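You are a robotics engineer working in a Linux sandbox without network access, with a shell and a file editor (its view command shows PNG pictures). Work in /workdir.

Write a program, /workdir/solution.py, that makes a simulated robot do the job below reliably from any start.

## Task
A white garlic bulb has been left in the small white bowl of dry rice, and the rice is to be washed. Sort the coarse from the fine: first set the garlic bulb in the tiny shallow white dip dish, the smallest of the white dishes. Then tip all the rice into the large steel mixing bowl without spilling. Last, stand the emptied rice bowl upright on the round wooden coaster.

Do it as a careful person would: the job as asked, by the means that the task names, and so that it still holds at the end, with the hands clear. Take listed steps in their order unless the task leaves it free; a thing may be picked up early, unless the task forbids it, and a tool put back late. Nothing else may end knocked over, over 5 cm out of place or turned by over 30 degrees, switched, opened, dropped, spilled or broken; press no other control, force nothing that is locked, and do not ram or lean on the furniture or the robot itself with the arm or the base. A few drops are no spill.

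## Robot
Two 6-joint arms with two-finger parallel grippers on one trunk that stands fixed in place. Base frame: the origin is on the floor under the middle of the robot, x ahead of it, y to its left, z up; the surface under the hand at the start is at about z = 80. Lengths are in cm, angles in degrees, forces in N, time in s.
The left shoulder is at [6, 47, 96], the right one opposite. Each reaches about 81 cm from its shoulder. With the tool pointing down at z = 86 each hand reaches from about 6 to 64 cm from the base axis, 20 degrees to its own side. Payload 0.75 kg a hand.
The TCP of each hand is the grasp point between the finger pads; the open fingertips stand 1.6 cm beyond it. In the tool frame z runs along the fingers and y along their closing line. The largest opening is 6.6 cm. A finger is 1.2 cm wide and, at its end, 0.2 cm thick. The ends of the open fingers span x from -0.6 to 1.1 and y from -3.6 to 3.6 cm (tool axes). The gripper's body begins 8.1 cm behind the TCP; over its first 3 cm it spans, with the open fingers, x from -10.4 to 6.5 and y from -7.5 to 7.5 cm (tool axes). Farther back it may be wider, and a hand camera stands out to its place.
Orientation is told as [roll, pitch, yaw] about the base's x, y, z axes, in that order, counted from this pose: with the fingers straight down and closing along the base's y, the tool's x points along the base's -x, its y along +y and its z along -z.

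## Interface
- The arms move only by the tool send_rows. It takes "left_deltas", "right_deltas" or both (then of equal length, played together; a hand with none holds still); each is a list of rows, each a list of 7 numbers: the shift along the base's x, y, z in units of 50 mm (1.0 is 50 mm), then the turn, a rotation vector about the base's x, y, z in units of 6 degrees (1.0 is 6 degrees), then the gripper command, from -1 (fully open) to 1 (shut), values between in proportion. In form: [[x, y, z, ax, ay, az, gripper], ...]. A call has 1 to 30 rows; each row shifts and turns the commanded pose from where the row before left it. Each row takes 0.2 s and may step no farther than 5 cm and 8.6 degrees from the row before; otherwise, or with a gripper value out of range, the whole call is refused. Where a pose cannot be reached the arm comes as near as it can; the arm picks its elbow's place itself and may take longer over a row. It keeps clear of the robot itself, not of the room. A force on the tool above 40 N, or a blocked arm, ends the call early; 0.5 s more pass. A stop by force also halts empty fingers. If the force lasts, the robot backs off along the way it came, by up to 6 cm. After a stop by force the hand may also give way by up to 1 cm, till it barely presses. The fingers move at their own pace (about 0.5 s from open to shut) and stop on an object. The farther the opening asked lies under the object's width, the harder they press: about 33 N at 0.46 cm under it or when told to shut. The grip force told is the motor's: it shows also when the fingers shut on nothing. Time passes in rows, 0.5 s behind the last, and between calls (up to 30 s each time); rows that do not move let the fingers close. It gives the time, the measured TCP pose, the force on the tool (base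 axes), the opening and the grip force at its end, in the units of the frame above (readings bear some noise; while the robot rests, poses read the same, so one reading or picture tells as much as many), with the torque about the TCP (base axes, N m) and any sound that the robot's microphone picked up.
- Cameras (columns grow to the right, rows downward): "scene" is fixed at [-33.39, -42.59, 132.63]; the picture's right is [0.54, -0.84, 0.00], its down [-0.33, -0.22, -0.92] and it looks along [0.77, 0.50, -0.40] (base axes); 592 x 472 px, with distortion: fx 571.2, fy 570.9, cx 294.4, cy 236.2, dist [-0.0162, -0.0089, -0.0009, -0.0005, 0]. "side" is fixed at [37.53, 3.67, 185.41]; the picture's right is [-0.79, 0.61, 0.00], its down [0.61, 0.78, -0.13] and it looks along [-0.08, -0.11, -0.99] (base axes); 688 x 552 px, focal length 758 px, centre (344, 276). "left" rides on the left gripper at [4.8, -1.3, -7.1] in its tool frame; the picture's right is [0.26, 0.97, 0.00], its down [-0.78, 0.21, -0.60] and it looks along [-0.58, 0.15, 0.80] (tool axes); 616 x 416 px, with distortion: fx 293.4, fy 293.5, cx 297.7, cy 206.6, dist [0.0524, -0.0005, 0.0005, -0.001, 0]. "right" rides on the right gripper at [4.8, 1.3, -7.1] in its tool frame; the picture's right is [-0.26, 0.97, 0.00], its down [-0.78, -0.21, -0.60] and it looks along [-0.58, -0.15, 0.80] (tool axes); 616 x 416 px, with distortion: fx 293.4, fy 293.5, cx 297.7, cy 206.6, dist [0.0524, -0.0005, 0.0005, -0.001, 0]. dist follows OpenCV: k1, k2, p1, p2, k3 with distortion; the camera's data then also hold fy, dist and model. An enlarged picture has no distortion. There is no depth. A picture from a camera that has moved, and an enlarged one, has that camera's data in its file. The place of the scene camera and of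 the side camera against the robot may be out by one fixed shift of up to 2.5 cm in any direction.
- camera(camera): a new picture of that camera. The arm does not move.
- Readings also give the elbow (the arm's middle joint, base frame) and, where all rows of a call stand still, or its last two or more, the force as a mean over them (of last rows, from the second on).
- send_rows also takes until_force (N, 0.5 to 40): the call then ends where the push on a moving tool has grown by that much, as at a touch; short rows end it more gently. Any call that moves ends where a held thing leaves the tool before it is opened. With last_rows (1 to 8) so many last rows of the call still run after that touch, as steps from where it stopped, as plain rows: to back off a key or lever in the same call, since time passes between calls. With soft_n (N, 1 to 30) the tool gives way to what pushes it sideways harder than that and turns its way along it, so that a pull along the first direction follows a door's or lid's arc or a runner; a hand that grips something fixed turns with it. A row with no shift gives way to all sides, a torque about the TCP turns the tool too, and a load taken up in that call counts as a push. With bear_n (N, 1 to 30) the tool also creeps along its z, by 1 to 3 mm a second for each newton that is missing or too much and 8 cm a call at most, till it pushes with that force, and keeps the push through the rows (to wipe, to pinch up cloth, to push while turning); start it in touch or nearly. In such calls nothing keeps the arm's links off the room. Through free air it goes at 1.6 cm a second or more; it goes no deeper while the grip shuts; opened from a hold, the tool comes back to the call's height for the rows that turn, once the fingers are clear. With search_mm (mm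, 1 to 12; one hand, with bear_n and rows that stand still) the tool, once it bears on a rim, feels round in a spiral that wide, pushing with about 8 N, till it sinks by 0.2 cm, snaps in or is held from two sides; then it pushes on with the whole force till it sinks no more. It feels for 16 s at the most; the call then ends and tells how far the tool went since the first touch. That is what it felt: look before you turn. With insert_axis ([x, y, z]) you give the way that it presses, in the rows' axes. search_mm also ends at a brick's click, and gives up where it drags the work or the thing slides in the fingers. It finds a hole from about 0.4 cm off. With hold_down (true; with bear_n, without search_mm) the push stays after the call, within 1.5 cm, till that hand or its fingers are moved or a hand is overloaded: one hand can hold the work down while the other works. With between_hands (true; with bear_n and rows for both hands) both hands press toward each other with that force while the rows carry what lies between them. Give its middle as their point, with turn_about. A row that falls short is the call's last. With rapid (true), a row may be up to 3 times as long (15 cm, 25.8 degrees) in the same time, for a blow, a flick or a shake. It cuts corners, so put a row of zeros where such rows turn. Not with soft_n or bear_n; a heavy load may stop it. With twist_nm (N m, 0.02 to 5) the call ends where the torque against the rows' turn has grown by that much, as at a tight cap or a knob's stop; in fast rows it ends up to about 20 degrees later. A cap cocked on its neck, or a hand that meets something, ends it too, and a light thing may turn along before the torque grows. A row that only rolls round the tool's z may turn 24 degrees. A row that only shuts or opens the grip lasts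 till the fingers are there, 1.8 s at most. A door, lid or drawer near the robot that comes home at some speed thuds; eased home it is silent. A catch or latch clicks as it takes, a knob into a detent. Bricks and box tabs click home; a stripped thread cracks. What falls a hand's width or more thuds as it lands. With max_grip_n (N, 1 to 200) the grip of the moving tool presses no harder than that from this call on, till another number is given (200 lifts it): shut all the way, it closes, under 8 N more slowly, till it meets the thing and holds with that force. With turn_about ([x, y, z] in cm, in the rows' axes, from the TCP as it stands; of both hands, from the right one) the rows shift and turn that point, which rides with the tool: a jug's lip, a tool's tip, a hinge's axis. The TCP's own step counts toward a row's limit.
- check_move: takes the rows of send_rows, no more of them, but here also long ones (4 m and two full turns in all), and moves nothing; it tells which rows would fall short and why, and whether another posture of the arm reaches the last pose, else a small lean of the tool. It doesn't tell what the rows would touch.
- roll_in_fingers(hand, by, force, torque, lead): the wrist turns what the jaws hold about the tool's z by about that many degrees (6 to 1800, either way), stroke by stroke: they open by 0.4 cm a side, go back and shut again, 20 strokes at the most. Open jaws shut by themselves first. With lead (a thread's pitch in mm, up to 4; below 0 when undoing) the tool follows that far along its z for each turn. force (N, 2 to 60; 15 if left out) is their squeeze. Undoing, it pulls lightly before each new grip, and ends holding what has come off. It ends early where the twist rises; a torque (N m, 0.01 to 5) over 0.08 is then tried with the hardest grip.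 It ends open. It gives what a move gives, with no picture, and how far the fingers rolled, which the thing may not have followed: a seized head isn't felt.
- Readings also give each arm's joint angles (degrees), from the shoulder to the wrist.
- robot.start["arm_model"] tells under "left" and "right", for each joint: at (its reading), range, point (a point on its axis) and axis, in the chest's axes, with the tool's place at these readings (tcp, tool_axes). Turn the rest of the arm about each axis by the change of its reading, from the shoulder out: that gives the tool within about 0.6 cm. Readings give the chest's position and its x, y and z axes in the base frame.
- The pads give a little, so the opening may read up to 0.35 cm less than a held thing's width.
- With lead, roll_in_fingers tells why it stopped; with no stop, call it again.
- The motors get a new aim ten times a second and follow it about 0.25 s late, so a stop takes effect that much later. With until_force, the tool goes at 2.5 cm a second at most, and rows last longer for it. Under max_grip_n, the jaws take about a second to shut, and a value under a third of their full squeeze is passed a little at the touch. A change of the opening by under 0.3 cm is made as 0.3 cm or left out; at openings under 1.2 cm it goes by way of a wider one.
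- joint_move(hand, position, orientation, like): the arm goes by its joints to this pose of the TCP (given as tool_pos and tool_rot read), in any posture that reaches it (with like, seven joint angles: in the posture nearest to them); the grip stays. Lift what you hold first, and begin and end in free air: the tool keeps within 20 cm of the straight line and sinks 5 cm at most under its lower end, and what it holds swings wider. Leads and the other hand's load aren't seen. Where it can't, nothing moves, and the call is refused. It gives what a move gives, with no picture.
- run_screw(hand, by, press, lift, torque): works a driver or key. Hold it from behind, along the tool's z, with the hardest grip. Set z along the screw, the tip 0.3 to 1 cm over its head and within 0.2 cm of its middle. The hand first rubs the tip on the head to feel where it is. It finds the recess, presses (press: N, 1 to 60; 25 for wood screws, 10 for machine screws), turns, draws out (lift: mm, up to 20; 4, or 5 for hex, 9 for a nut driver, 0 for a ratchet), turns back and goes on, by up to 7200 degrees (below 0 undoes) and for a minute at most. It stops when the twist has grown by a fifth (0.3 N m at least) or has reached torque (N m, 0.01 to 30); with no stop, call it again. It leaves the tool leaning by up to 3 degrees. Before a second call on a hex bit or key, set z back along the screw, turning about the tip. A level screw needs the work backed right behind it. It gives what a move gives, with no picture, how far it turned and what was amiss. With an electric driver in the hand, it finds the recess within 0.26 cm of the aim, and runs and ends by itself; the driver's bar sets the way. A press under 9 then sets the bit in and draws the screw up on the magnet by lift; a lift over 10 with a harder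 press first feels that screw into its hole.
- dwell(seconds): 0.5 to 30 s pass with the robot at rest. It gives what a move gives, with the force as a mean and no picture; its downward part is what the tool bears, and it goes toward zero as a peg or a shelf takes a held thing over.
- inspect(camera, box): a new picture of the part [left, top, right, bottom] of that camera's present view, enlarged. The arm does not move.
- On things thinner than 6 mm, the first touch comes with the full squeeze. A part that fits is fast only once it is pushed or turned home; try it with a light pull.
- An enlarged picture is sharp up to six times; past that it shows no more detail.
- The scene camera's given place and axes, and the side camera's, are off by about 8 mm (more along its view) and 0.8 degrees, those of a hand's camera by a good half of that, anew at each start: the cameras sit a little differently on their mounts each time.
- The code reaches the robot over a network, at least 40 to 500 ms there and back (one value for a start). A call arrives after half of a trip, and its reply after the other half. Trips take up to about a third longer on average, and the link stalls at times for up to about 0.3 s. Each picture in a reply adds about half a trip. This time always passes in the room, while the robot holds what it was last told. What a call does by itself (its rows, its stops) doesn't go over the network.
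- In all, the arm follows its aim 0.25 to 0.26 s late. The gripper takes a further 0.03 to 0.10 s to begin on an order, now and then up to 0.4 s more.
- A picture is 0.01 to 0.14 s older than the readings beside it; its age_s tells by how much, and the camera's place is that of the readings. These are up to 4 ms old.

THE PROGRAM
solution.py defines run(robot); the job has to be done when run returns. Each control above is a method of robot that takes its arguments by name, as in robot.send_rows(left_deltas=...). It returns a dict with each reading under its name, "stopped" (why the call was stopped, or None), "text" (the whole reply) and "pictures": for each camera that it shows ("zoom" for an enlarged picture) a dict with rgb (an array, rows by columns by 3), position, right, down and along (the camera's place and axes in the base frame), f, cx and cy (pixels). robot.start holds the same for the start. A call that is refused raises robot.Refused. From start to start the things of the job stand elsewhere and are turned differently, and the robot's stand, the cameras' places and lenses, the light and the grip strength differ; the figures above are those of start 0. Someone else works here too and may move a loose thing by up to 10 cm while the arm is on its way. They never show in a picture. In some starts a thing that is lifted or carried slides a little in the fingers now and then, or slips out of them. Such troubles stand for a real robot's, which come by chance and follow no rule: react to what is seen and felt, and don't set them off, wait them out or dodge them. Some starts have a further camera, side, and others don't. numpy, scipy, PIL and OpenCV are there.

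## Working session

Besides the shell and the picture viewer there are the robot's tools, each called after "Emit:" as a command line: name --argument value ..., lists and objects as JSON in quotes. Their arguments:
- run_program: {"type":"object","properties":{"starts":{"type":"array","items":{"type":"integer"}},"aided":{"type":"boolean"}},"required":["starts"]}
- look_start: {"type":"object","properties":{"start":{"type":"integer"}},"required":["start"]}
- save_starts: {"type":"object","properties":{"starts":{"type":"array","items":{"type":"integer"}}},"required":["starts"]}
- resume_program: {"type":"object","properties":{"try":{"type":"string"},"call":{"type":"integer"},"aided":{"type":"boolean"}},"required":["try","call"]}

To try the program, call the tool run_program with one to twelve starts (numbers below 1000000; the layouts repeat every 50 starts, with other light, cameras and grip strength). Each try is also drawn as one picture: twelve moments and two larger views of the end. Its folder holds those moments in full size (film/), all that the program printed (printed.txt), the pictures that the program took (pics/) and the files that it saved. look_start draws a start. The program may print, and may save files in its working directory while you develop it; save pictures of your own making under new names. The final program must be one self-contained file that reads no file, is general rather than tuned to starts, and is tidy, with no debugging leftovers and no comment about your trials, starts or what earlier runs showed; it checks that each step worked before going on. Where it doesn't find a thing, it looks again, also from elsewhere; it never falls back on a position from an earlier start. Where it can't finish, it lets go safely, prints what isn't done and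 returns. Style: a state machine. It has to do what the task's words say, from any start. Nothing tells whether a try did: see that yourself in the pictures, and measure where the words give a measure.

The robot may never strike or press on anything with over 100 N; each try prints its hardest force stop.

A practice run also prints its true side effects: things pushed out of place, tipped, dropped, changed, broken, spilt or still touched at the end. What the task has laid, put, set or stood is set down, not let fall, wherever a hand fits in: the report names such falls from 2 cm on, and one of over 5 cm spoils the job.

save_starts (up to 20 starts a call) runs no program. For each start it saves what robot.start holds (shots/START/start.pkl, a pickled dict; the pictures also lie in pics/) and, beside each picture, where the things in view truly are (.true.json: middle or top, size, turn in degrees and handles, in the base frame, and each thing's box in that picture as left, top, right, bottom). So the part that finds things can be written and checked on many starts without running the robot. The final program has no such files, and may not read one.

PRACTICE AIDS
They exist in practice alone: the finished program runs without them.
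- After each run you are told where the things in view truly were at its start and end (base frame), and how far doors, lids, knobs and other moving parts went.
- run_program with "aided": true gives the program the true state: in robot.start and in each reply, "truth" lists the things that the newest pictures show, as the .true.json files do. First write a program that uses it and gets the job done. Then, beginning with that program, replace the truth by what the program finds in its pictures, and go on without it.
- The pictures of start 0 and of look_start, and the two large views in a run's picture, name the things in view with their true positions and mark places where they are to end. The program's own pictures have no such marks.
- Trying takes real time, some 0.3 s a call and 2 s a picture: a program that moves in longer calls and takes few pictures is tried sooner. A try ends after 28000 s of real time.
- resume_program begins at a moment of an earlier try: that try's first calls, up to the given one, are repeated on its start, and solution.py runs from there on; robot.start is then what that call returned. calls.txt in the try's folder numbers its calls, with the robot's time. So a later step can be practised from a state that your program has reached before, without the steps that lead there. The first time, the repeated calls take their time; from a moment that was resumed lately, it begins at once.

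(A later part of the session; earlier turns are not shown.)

Emit:
run_program --starts '[42,43,47,48,49,50,51,52,53,54]' --aided true

```text
start 42: the program ran to its end; ended at 280 s after 102 calls; force stops 0; side effects: none; picture: runs/021_start42/film.png
truly, at the start (base frame, cm): garlic bulb middle [40.0, -22.0, 83.3], turned -90.0 degrees; dip dish middle [35.9, -4.2, 81.5], turned 92.0 degrees; small rice bowl middle [40.0, -22.0, 82.8], turned -90.0 degrees; steel mixing bowl middle [35.3, 16.0, 86.2], turned -2.0 degrees; round wooden coaster middle [47.0, -10.0, 80.7], turned -90.0 degrees; scrap of leek skin middle [24.0, 62.3, 80.1], turned -85.0 degrees; leek middle [51.1, 58.6, 82.9], turned -90.0 degrees; bamboo chopping board middle [40.4, 64.5, 80.9], turned -90.0 degrees
truly, at the end (base frame, cm): garlic bulb middle [36.1, -3.7, 83.4], turned -52.0 degrees; dip dish middle [35.9, -4.2, 81.5], turned 92.0 degrees; small rice bowl middle [46.8, -9.5, 84.2], turned -59.0 degrees; steel mixing bowl middle [35.3, 16.0, 86.2], turned -2.0 degrees; round wooden coaster middle [47.0, -10.0, 80.7], turned -90.0 degrees; bamboo chopping board middle [40.4, 64.5, 80.9], turned -90.0 degrees; leek middle [51.1, 58.6, 82.9], turned -90.0 degrees; dial middle [55.0, -61.0, 84.8], turned to 0.0 degrees (shut 0.0, open 355.0); ginger root middle [53.5, -53.0, 81.1], turned -10.0 degrees; pepper mill's head middle [65.0, -65.0, 94.7], turned to 0.0 degrees (shut 0.0, open 360.0); kitchen timer middle [55.0, -61.0, 81.7], turned -100.0 degrees; induction plate heat dial middle [56.4, -36.0, 83.7], turned to 210.0 degrees (shut 210.0, open 0.0)
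truly, parts that move: induction plate heat dial turns from 210 (shut) to 0 (open) degrees: 210 at the start, 210 to 210 on the way, 210 at the end; pepper mill's head turns from 0 (shut) to 360 (open) degrees: 0 at the start, 0 to 0 on the way, 0 at the end; kitchen scale tare button slides from 0 (shut) to 2 (open) mm: -0 at the start, -0 to -0 on the way, -0 at the end; top drawer slides from 0 (shut) to 475 (open) mm: 0 at the start, 0 to 0 on the way, 0 at the end; second drawer slides from 0 (shut) to 475 (open) mm: 0 at the start, 0 to 0 on the way, 0 at the end; left pan cupboard door turns from 0 (shut) to 108 (open) degrees: 0 at the start, 0 to 0 on the way, 0 at the end; dial turns from 0 (shut) to 355 (open) degrees: 0 at the start, 0 to 0 on the way, 0 at the end
scenario move:s:pour:120:9
Done.

start 43: the program ran to its end; ended at 244 s after 105 calls; force stops 0; side effects: none; picture: runs/021_start43/film.png
truly, at the start (base frame, cm): garlic bulb middle [45.0, -27.0, 83.3], turned -90.0 degrees; dip dish middle [32.9, -10.3, 81.5], turned 31.0 degrees; small rice bowl middle [45.0, -27.0, 82.8], turned -90.0 degrees; steel mixing bowl middle [38.8, 12.8, 86.2], turned -179.0 degrees; round wooden coaster middle [52.0, -15.0, 80.7], turned -90.0 degrees; scrap of leek skin middle [29.0, 57.3, 80.1], turned -85.0 degrees; bamboo chopping board middle [45.4, 59.5, 80.9], turned -90.0 degrees; leek middle [56.1, 53.6, 82.9], turned -90.0 degrees
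truly, at the end (base frame, cm): garlic bulb middle [32.7, -10.2, 83.4], turned -97.0 degrees; dip dish middle [32.9, -10.3, 81.5], turned 31.0 degrees; small rice bowl middle [52.2, -15.2, 84.2], turned -78.0 degrees; steel mixing bowl middle [38.8, 12.8, 86.2], turned -179.0 degrees; round wooden coaster middle [52.0, -15.0, 80.7], turned -90.0 degrees; bamboo chopping board middle [45.4, 59.5, 80.9], turned -90.0 degrees; leek middle [56.1, 53.6, 82.9], turned -90.0 degrees; glass wok lid middle [39.8, 78.0, 83.9], turned -90.0 degrees
truly, parts that move: induction plate heat dial turns from 210 (shut) to 0 (open) degrees: 210 at the start, 210 to 210 on the way, 210 at the end; kitchen scale tare button slides from 0 (shut) to 2 (open) mm: -0 at the start, -0 to -0 on the way, -0 at the end; top drawer slides from 0 (shut) to 475 (open) mm: 0 at the start, 0 to 0 on the way, 0 at the end; second drawer slides from 0 (shut) to 475 (open) mm: 0 at the start, 0 to 0 on the way, 0 at the end; left pan cupboard door turns from 0 (shut) to 108 (open) degrees: 0 at the start, 0 to 0 on the way, 0 at the end; dial turns from 0 (shut) to 355 (open) degrees: 0 at the start, 0 to 0 on the way, 0 at the end
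scenario move:s:pour:-110:9
Done.

start 47: the program ran to its end; ended at 257 s after 116 calls; force stops 0; side effects: none; picture: runs/021_start47/film.png
truly, at the start (base frame, cm): garlic bulb middle [40.0, -27.0, 83.3], turned -90.0 degrees; dip dish middle [29.6, -9.5, 81.5], turned -93.0 degrees; small rice bowl middle [40.0, -27.0, 82.8], turned -90.0 degrees; steel mixing bowl middle [34.5, 11.2, 86.2], turned 173.0 degrees; round wooden coaster middle [42.2, -12.5, 80.7], turned 6.0 degrees; scrap of leek skin middle [24.0, 57.3, 80.1], turned -85.0 degrees; bamboo chopping board middle [40.4, 59.5, 80.9], turned -90.0 degrees; leek middle [51.1, 53.6, 82.9], turned -90.0 degrees; induction plate heat dial middle [56.3, -41.0, 83.7], turned to 210.0 degrees (shut 210.0, open 0.0)
truly, at the end (base frame, cm): garlic bulb middle [29.5, -8.8, 83.4], turned -163.0 degrees; dip dish middle [29.4, -9.4, 81.5], turned -94.0 degrees; small rice bowl middle [42.0, -11.9, 84.2], turned -70.0 degrees; steel mixing bowl middle [34.5, 11.2, 86.2], turned 173.0 degrees; round wooden coaster middle [42.2, -12.5, 80.7], turned 6.0 degrees; bamboo chopping board middle [40.4, 59.5, 80.9], turned -90.0 degrees; leek middle [51.1, 53.6, 82.9], turned -90.0 degrees; induction plate heat dial middle [56.3, -41.0, 83.7], turned to 210.0 degrees (shut 210.0, open 0.0); glass wok lid middle [34.8, 78.0, 83.9], turned -90.0 degrees; dial middle [55.0, -66.0, 84.8], turned to 0.0 degrees (shut 0.0, open 355.0); ginger root middle [53.5, -58.0, 81.1], turned -10.0 degrees
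truly, parts that move: induction plate heat dial turns from 210 (shut) to 0 (open) degrees: 210 at the start, 210 to 210 on the way, 210 at the end; kitchen scale tare button slides from 0 (shut) to 2 (open) mm: -0 at the start, -0 to -0 on the way, -0 at the end; top drawer slides from 0 (shut) to 475 (open) mm: 0 at the start, 0 to 0 on the way, 0 at the end; left pan cupboard door turns from 0 (shut) to 108 (open) degrees: 0 at the start, 0 to 0 on the way, 0 at the end; second drawer slides from 0 (shut) to 475 (open) mm: 0 at the start, 0 to 0 on the way, 0 at the end; dial turns from 0 (shut) to 355 (open) degrees: 0 at the start, 0 to 0 on the way, 0 at the end
scenario drop:0.5
put_garlic: the garlic bulb is not in the hand
Done.

start 48: the program ran to its end; ended at 232 s after 100 calls; force stops 0; side effects: none; picture: runs/021_start48/film.png
truly, at the start (base frame, cm): garlic bulb middle [40.0, -22.0, 83.3], turned -90.0 degrees; dip dish middle [27.6, -12.5, 81.5], turned 100.0 degrees; small rice bowl middle [40.0, -22.0, 82.8], turned -90.0 degrees; steel mixing bowl middle [34.9, 11.3, 86.2], turned -97.0 degrees; round wooden coaster middle [47.0, -10.0, 80.7], turned -90.0 degrees; scrap of leek skin middle [24.0, 62.3, 80.1], turned -85.0 degrees; leek middle [51.1, 58.6, 82.9], turned -90.0 degrees; bamboo chopping board middle [40.4, 64.5, 80.9], turned -90.0 degrees; induction plate heat dial middle [56.4, -36.0, 83.7], turned to 210.0 degrees (shut 210.0, open 0.0)
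truly, at the end (base frame, cm): garlic bulb middle [28.1, -12.4, 83.4], turned -106.0 degrees; dip dish middle [27.6, -12.5, 81.5], turned 100.0 degrees; small rice bowl middle [46.8, -9.6, 84.2], turned -83.0 degrees; steel mixing bowl middle [34.9, 11.3, 86.2], turned -97.0 degrees; round wooden coaster middle [47.0, -10.0, 80.7], turned -90.0 degrees; bamboo chopping board middle [40.4, 64.5, 80.9], turned -90.0 degrees; leek middle [51.1, 58.6, 82.9], turned -90.0 degrees; dial middle [55.0, -61.0, 84.8], turned to 0.0 degrees (shut 0.0, open 355.0); ginger root middle [53.5, -53.0, 81.1], turned -10.0 degrees; pepper mill's head middle [65.0, -65.0, 94.7], turned to 0.0 degrees (shut 0.0, open 360.0); kitchen timer middle [55.0, -61.0, 81.7], turned -100.0 degrees
truly, parts that move: induction plate heat dial turns from 210 (shut) to 0 (open) degrees: 210 at the start, 210 to 210 on the way, 210 at the end; dial turns from 0 (shut) to 355 (open) degrees: 0 at the start, 0 to 0 on the way, 0 at the end; kitchen scale tare button slides from 0 (shut) to 2 (open) mm: -0 at the start, -0 to -0 on the way, -0 at the end; top drawer slides from 0 (shut) to 475 (open) mm: 0 at the start, 0 to 0 on the way, 0 at the end; left pan cupboard door turns from 0 (shut) to 108 (open) degrees: 0 at the start, 0 to 0 on the way, 0 at the end; pepper mill's head turns from 0 (shut) to 360 (open) degrees: 0 at the start, 0 to 0 on the way, 0 at the end
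scenario move:d:put_garlic:-60:9
Done.

start 49: the program ran to its end; ended at 216 s after 99 calls; force stops 0; side effects: none; picture: runs/021_start49/film.png
truly, at the start (base frame, cm): garlic bulb middle [45.0, -27.0, 83.3], turned -90.0 degrees; dip dish middle [36.5, -11.4, 81.5], turned -113.0 degrees; small rice bowl middle [45.0, -27.0, 82.8], turned -90.0 degrees; steel mixing bowl middle [39.4, 14.8, 86.2], turned -173.0 degrees; round wooden coaster middle [52.0, -15.0, 80.7], turned -90.0 degrees; scrap of leek skin middle [29.0, 57.3, 80.1], turned -85.0 degrees; bamboo chopping board middle [45.4, 59.5, 80.9], turned -90.0 degrees; leek middle [56.1, 53.6, 82.9], turned -90.0 degrees
truly, at the end (base frame, cm): garlic bulb middle [36.7, -10.9, 83.4], turned -71.0 degrees; dip dish middle [36.5, -11.4, 81.5], turned -113.0 degrees; small rice bowl middle [52.2, -14.4, 84.2], turned -119.0 degrees; steel mixing bowl middle [39.4, 14.8, 86.2], turned -173.0 degrees; round wooden coaster middle [52.0, -15.0, 80.7], turned -90.0 degrees; bamboo chopping board middle [45.4, 59.5, 80.9], turned -90.0 degrees; leek middle [56.1, 53.6, 82.9], turned -90.0 degrees
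truly, parts that move: induction plate heat dial turns from 210 (shut) to 0 (open) degrees: 210 at the start, 210 to 210 on the way, 210 at the end; kitchen scale tare button slides from 0 (shut) to 2 (open) mm: -0 at the start, -0 to -0 on the way, -0 at the end; top drawer slides from 0 (shut) to 475 (open) mm: 0 at the start, 0 to 0 on the way, 0 at the end; left pan cupboard door turns from 0 (shut) to 108 (open) degrees: 0 at the start, 0 to 0 on the way, 0 at the end; second drawer slides from 0 (shut) to 475 (open) mm: 0 at the start, 0 to 0 on the way, 0 at the end; dial turns from 0 (shut) to 355 (open) degrees: 0 at the start, 0 to 0 on the way, 0 at the end
scenario move:c:stand_bowl:-100:9
Done.

start 50: the program ran to its end; ended at 287 s after 138 calls; force stops 0; side effects: none; picture: runs/021_start50/film.png
truly, at the start (base frame, cm): garlic bulb middle [40.0, -27.0, 83.3], turned -90.0 degrees; dip dish middle [29.6, -12.3, 81.5], turned -157.0 degrees; small rice bowl middle [40.0, -27.0, 82.8], turned -90.0 degrees; steel mixing bowl middle [38.0, 11.0, 86.2], turned -90.0 degrees; round wooden coaster middle [47.0, -15.0, 80.7], turned -90.0 degrees; scrap of leek skin middle [24.0, 57.3, 80.1], turned -85.0 degrees; bamboo chopping board middle [40.4, 59.5, 80.9], turned -90.0 degrees; leek middle [51.1, 53.6, 82.9], turned -90.0 degrees
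truly, at the end (base frame, cm): garlic bulb middle [36.9, -12.2, 82.8], turned 92.0 degrees; dip dish middle [35.9, -12.6, 81.5], turned -155.0 degrees; small rice bowl middle [47.5, -14.5, 84.2], turned -105.0 degrees; steel mixing bowl middle [38.0, 11.0, 86.2], turned -90.0 degrees; round wooden coaster middle [47.0, -15.0, 80.7], turned -90.0 degrees; bamboo chopping board middle [40.4, 59.5, 80.9], turned -90.0 degrees; leek middle [51.1, 53.6, 82.9], turned -90.0 degrees; induction plate heat dial middle [56.4, -41.0, 83.7], turned to 210.0 degrees (shut 210.0, open 0.0); dial middle [55.0, -66.0, 84.8], turned to 0.0 degrees (shut 0.0, open 355.0); ginger root middle [53.5, -58.0, 81.1], turned -10.0 degrees; glass wok lid middle [34.8, 78.0, 83.9], turned -90.0 degrees
truly, parts that move: induction plate heat dial turns from 210 (shut) to 0 (open) degrees: 210 at the start, 210 to 210 on the way, 210 at the end; kitchen scale tare button slides from 0 (shut) to 2 (open) mm: -0 at the start, -0 to -0 on the way, -0 at the end; top drawer slides from 0 (shut) to 475 (open) mm: 0 at the start, 0 to 0 on the way, 0 at the end; dial turns from 0 (shut) to 355 (open) degrees: 0 at the start, 0 to 0 on the way, 0 at the end
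scenario drop:0.38
put_garlic: the garlic bulb is not in the hand
take_garlic: the garlic bulb is not in the hand
Done.

start 51: the program ran to its end; ended at 195 s after 91 calls; force stops 0; side effects: none; picture: runs/021_start51/film.png
truly, at the start (base frame, cm): garlic bulb middle [40.0, -22.0, 83.3], turned -90.0 degrees; dip dish middle [32.1, -8.3, 81.5], turned 70.0 degrees; small rice bowl middle [40.0, -22.0, 82.8], turned -90.0 degrees; steel mixing bowl middle [38.0, 16.0, 86.2], turned -90.0 degrees; round wooden coaster middle [47.0, -10.0, 80.7], turned -90.0 degrees; leek middle [51.1, 58.6, 82.9], turned -90.0 degrees; bamboo chopping board middle [40.4, 64.5, 80.9], turned -90.0 degrees
truly, at the end (base frame, cm): garlic bulb middle [32.5, -7.4, 83.9], turned -98.0 degrees; dip dish middle [32.1, -8.3, 81.5], turned 70.0 degrees; small rice bowl middle [46.7, -9.7, 84.2], turned -35.0 degrees; steel mixing bowl middle [38.0, 16.0, 86.2], turned -90.0 degrees; round wooden coaster middle [47.0, -10.0, 80.7], turned -90.0 degrees; bamboo chopping board middle [40.4, 64.5, 80.9], turned -90.0 degrees; leek middle [51.1, 58.6, 82.9], turned -90.0 degrees; dial middle [55.0, -61.0, 84.8], turned to 0.0 degrees (shut 0.0, open 355.0); ginger root middle [53.5, -53.0, 81.1], turned -10.0 degrees; pepper mill's head middle [65.0, -65.0, 94.7], turned to 0.0 degrees (shut 0.0, open 360.0); kitchen timer middle [55.0, -61.0, 81.7], turned -100.0 degrees; induction plate heat dial middle [56.4, -36.0, 83.7], turned to 210.0 degrees (shut 210.0, open 0.0)
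truly, parts that move: induction plate heat dial turns from 210 (shut) to 0 (open) degrees: 210 at the start, 210 to 210 on the way, 210 at the end; pepper mill's head turns from 0 (shut) to 360 (open) degrees: 0 at the start, 0 to 0 on the way, 0 at the end; kitchen scale tare button slides from 0 (shut) to 2 (open) mm: -0 at the start, -0 to -0 on the way, -0 at the end; top drawer slides from 0 (shut) to 475 (open) mm: 0 at the start, 0 to 0 on the way, 0 at the end; left pan cupboard door turns from 0 (shut) to 108 (open) degrees: 0 at the start, 0 to 0 on the way, 0 at the end; second drawer slides from 0 (shut) to 475 (open) mm: 0 at the start, 0 to 0 on the way, 0 at the end; dial turns from 0 (shut) to 355 (open) degrees: 0 at the start, 0 to 0 on the way, 0 at the end
scenario move:b:take_garlic:200:8
Done.

start 52: the program ran to its end; ended at 286 s after 134 calls; force stops 0; side effects: none; picture: runs/021_start52/film.png
truly, at the start (base frame, cm): garlic bulb middle [40.0, -22.0, 83.3], turned -90.0 degrees; dip dish middle [31.9, -9.3, 81.5], turned -169.0 degrees; small rice bowl middle [40.0, -22.0, 82.8], turned -90.0 degrees; steel mixing bowl middle [33.7, 17.0, 86.2], turned 174.0 degrees; round wooden coaster middle [47.0, -10.0, 80.7], turned -90.0 degrees; scrap of leek skin middle [24.0, 62.3, 80.1], turned -85.0 degrees; leek middle [51.1, 58.6, 82.9], turned -90.0 degrees; bamboo chopping board middle [40.4, 64.5, 80.9], turned -90.0 degrees
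truly, at the end (base frame, cm): garlic bulb middle [32.7, -9.2, 82.6], turned -137.0 degrees; dip dish middle [31.8, -9.3, 81.5], turned -169.0 degrees; small rice bowl middle [47.2, -9.4, 84.2], turned -14.0 degrees; steel mixing bowl middle [33.7, 17.0, 86.2], turned 174.0 degrees; round wooden coaster middle [47.5, -9.8, 80.7], turned -90.0 degrees; bamboo chopping board middle [40.4, 64.5, 80.9], turned -90.0 degrees; leek middle [51.1, 58.6, 82.9], turned -90.0 degrees; dial middle [55.0, -61.0, 84.8], turned to 0.0 degrees (shut 0.0, open 355.0); ginger root middle [53.5, -53.0, 81.1], turned -10.0 degrees; pepper mill's head middle [65.0, -65.0, 94.7], turned to 0.0 degrees (shut 0.0, open 360.0); kitchen timer middle [55.0, -61.0, 81.7], turned -100.0 degrees
truly, parts that move: induction plate heat dial turns from 210 (shut) to 0 (open) degrees: 210 at the start, 210 to 210 on the way, 210 at the end; dial turns from 0 (shut) to 355 (open) degrees: 0 at the start, 0 to 0 on the way, 0 at the end; pepper mill's head turns from 0 (shut) to 360 (open) degrees: 0 at the start, 0 to 0 on the way, 0 at the end; kitchen scale tare button slides from 0 (shut) to 2 (open) mm: -0 at the start, -0 to -0 on the way, -0 at the end; top drawer slides from 0 (shut) to 475 (open) mm: 0 at the start, 0 to 0 on the way, 0 at the end; second drawer slides from 0 (shut) to 475 (open) mm: 0 at the start, 0 to 0 on the way, 0 at the end; left pan cupboard door turns from 0 (shut) to 108 (open) degrees: 0 at the start, 0 to 0 on the way, 0 at the end
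scenario drop:0.7
put_garlic: the garlic bulb is not in the hand
take_garlic: the garlic bulb is not where it was
Done.

start 53: the program ran to its end; ended at 258 s after 110 calls; force stops 0; side effects: none; picture: runs/021_start53/film.png
truly, at the start (base frame, cm): garlic bulb middle [40.0, -27.0, 83.3], turned -90.0 degrees; dip dish middle [27.8, -14.9, 81.5], turned -2.0 degrees; small rice bowl middle [40.0, -27.0, 82.8], turned -90.0 degrees; steel mixing bowl middle [32.8, 5.4, 86.2], turned -92.0 degrees; round wooden coaster middle [47.0, -15.0, 80.7], turned -90.0 degrees; scrap of leek skin middle [24.0, 57.3, 80.1], turned -85.0 degrees; bamboo chopping board middle [40.4, 59.5, 80.9], turned -90.0 degrees; leek middle [51.1, 53.6, 82.9], turned -90.0 degrees
truly, at the end (base frame, cm): garlic bulb middle [28.3, -14.6, 83.4], turned -61.0 degrees; dip dish middle [27.8, -14.9, 81.5], turned -2.0 degrees; small rice bowl middle [46.8, -14.7, 84.2], turned -88.0 degrees; steel mixing bowl middle [32.8, 5.4, 86.2], turned -92.0 degrees; round wooden coaster middle [47.1, -15.0, 80.7], turned -90.0 degrees; bamboo chopping board middle [40.4, 59.5, 80.9], turned -90.0 degrees; leek middle [51.1, 53.6, 82.9], turned -90.0 degrees; glass wok lid middle [34.8, 78.0, 83.9], turned -90.0 degrees; induction plate heat dial middle [56.4, -41.0, 83.7], turned to 210.0 degrees (shut 210.0, open 0.0); dial middle [55.0, -66.0, 84.8], turned to 0.0 degrees (shut 0.0, open 355.0); ginger root middle [53.5, -58.0, 81.1], turned -10.0 degrees
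truly, parts that move: induction plate heat dial turns from 210 (shut) to 0 (open) degrees: 210 at the start, 210 to 210 on the way, 210 at the end; kitchen scale tare button slides from 0 (shut) to 2 (open) mm: -0 at the start, -0 to -0 on the way, -0 at the end; top drawer slides from 0 (shut) to 475 (open) mm: 0 at the start, 0 to 0 on the way, 0 at the end; dial turns from 0 (shut) to 355 (open) degrees: 0 at the start, 0 to 0 on the way, 0 at the end; left pan cupboard door turns from 0 (shut) to 108 (open) degrees: 0 at the start, 0 to 0 on the way, 0 at the end
scenario move:b:take_bowl:-90:9
take_bowl: the rice bowl is not where it was
Done.

start 54: the program ran to its end; ended at 250 s after 115 calls; force stops 0; side effects: none; picture: runs/021_start54/film.png
truly, at the start (base frame, cm): garlic bulb middle [45.0, -27.0, 83.3], turned -90.0 degrees; dip dish middle [35.4, -8.4, 81.5], turned -51.0 degrees; small rice bowl middle [45.0, -27.0, 82.8], turned -90.0 degrees; steel mixing bowl middle [40.2, 17.1, 86.2], turned -89.0 degrees; round wooden coaster middle [52.0, -15.0, 80.7], turned -90.0 degrees; scrap of leek skin middle [29.0, 57.3, 80.1], turned -85.0 degrees; bamboo chopping board middle [45.4, 59.5, 80.9], turned -90.0 degrees; leek middle [56.1, 53.6, 82.9], turned -90.0 degrees
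truly, at the end (base frame, cm): garlic bulb middle [35.9, -8.1, 83.4], turned -142.0 degrees; dip dish middle [35.4, -8.4, 81.5], turned -51.0 degrees; small rice bowl middle [52.2, -15.0, 84.2], turned -34.0 degrees; steel mixing bowl middle [40.2, 17.1, 86.2], turned -89.0 degrees; round wooden coaster middle [52.0, -15.0, 80.7], turned -90.0 degrees; bamboo chopping board middle [45.4, 59.5, 80.9], turned -90.0 degrees; leek middle [56.1, 53.6, 82.9], turned -90.0 degrees
truly, parts that move: induction plate heat dial turns from 210 (shut) to 0 (open) degrees: 210 at the start, 210 to 210 on the way, 210 at the end; kitchen scale tare button slides from 0 (shut) to 2 (open) mm: -0 at the start, -0 to -0 on the way, -0 at the end; top drawer slides from 0 (shut) to 475 (open) mm: 0 at the start, 0 to 0 on the way, 0 at the end; left pan cupboard door turns from 0 (shut) to 108 (open) degrees: 0 at the start, 0 to 0 on the way, 0 at the end; second drawer slides from 0 (shut) to 475 (open) mm: 0 at the start, 0 to 0 on the way, 0 at the end; dial turns from 0 (shut) to 355 (open) degrees: 0 at the start, 0 to 0 on the way, 0 at the end
scenario drop:0.55
put_garlic: the garlic bulb is not in the hand
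Done.
```

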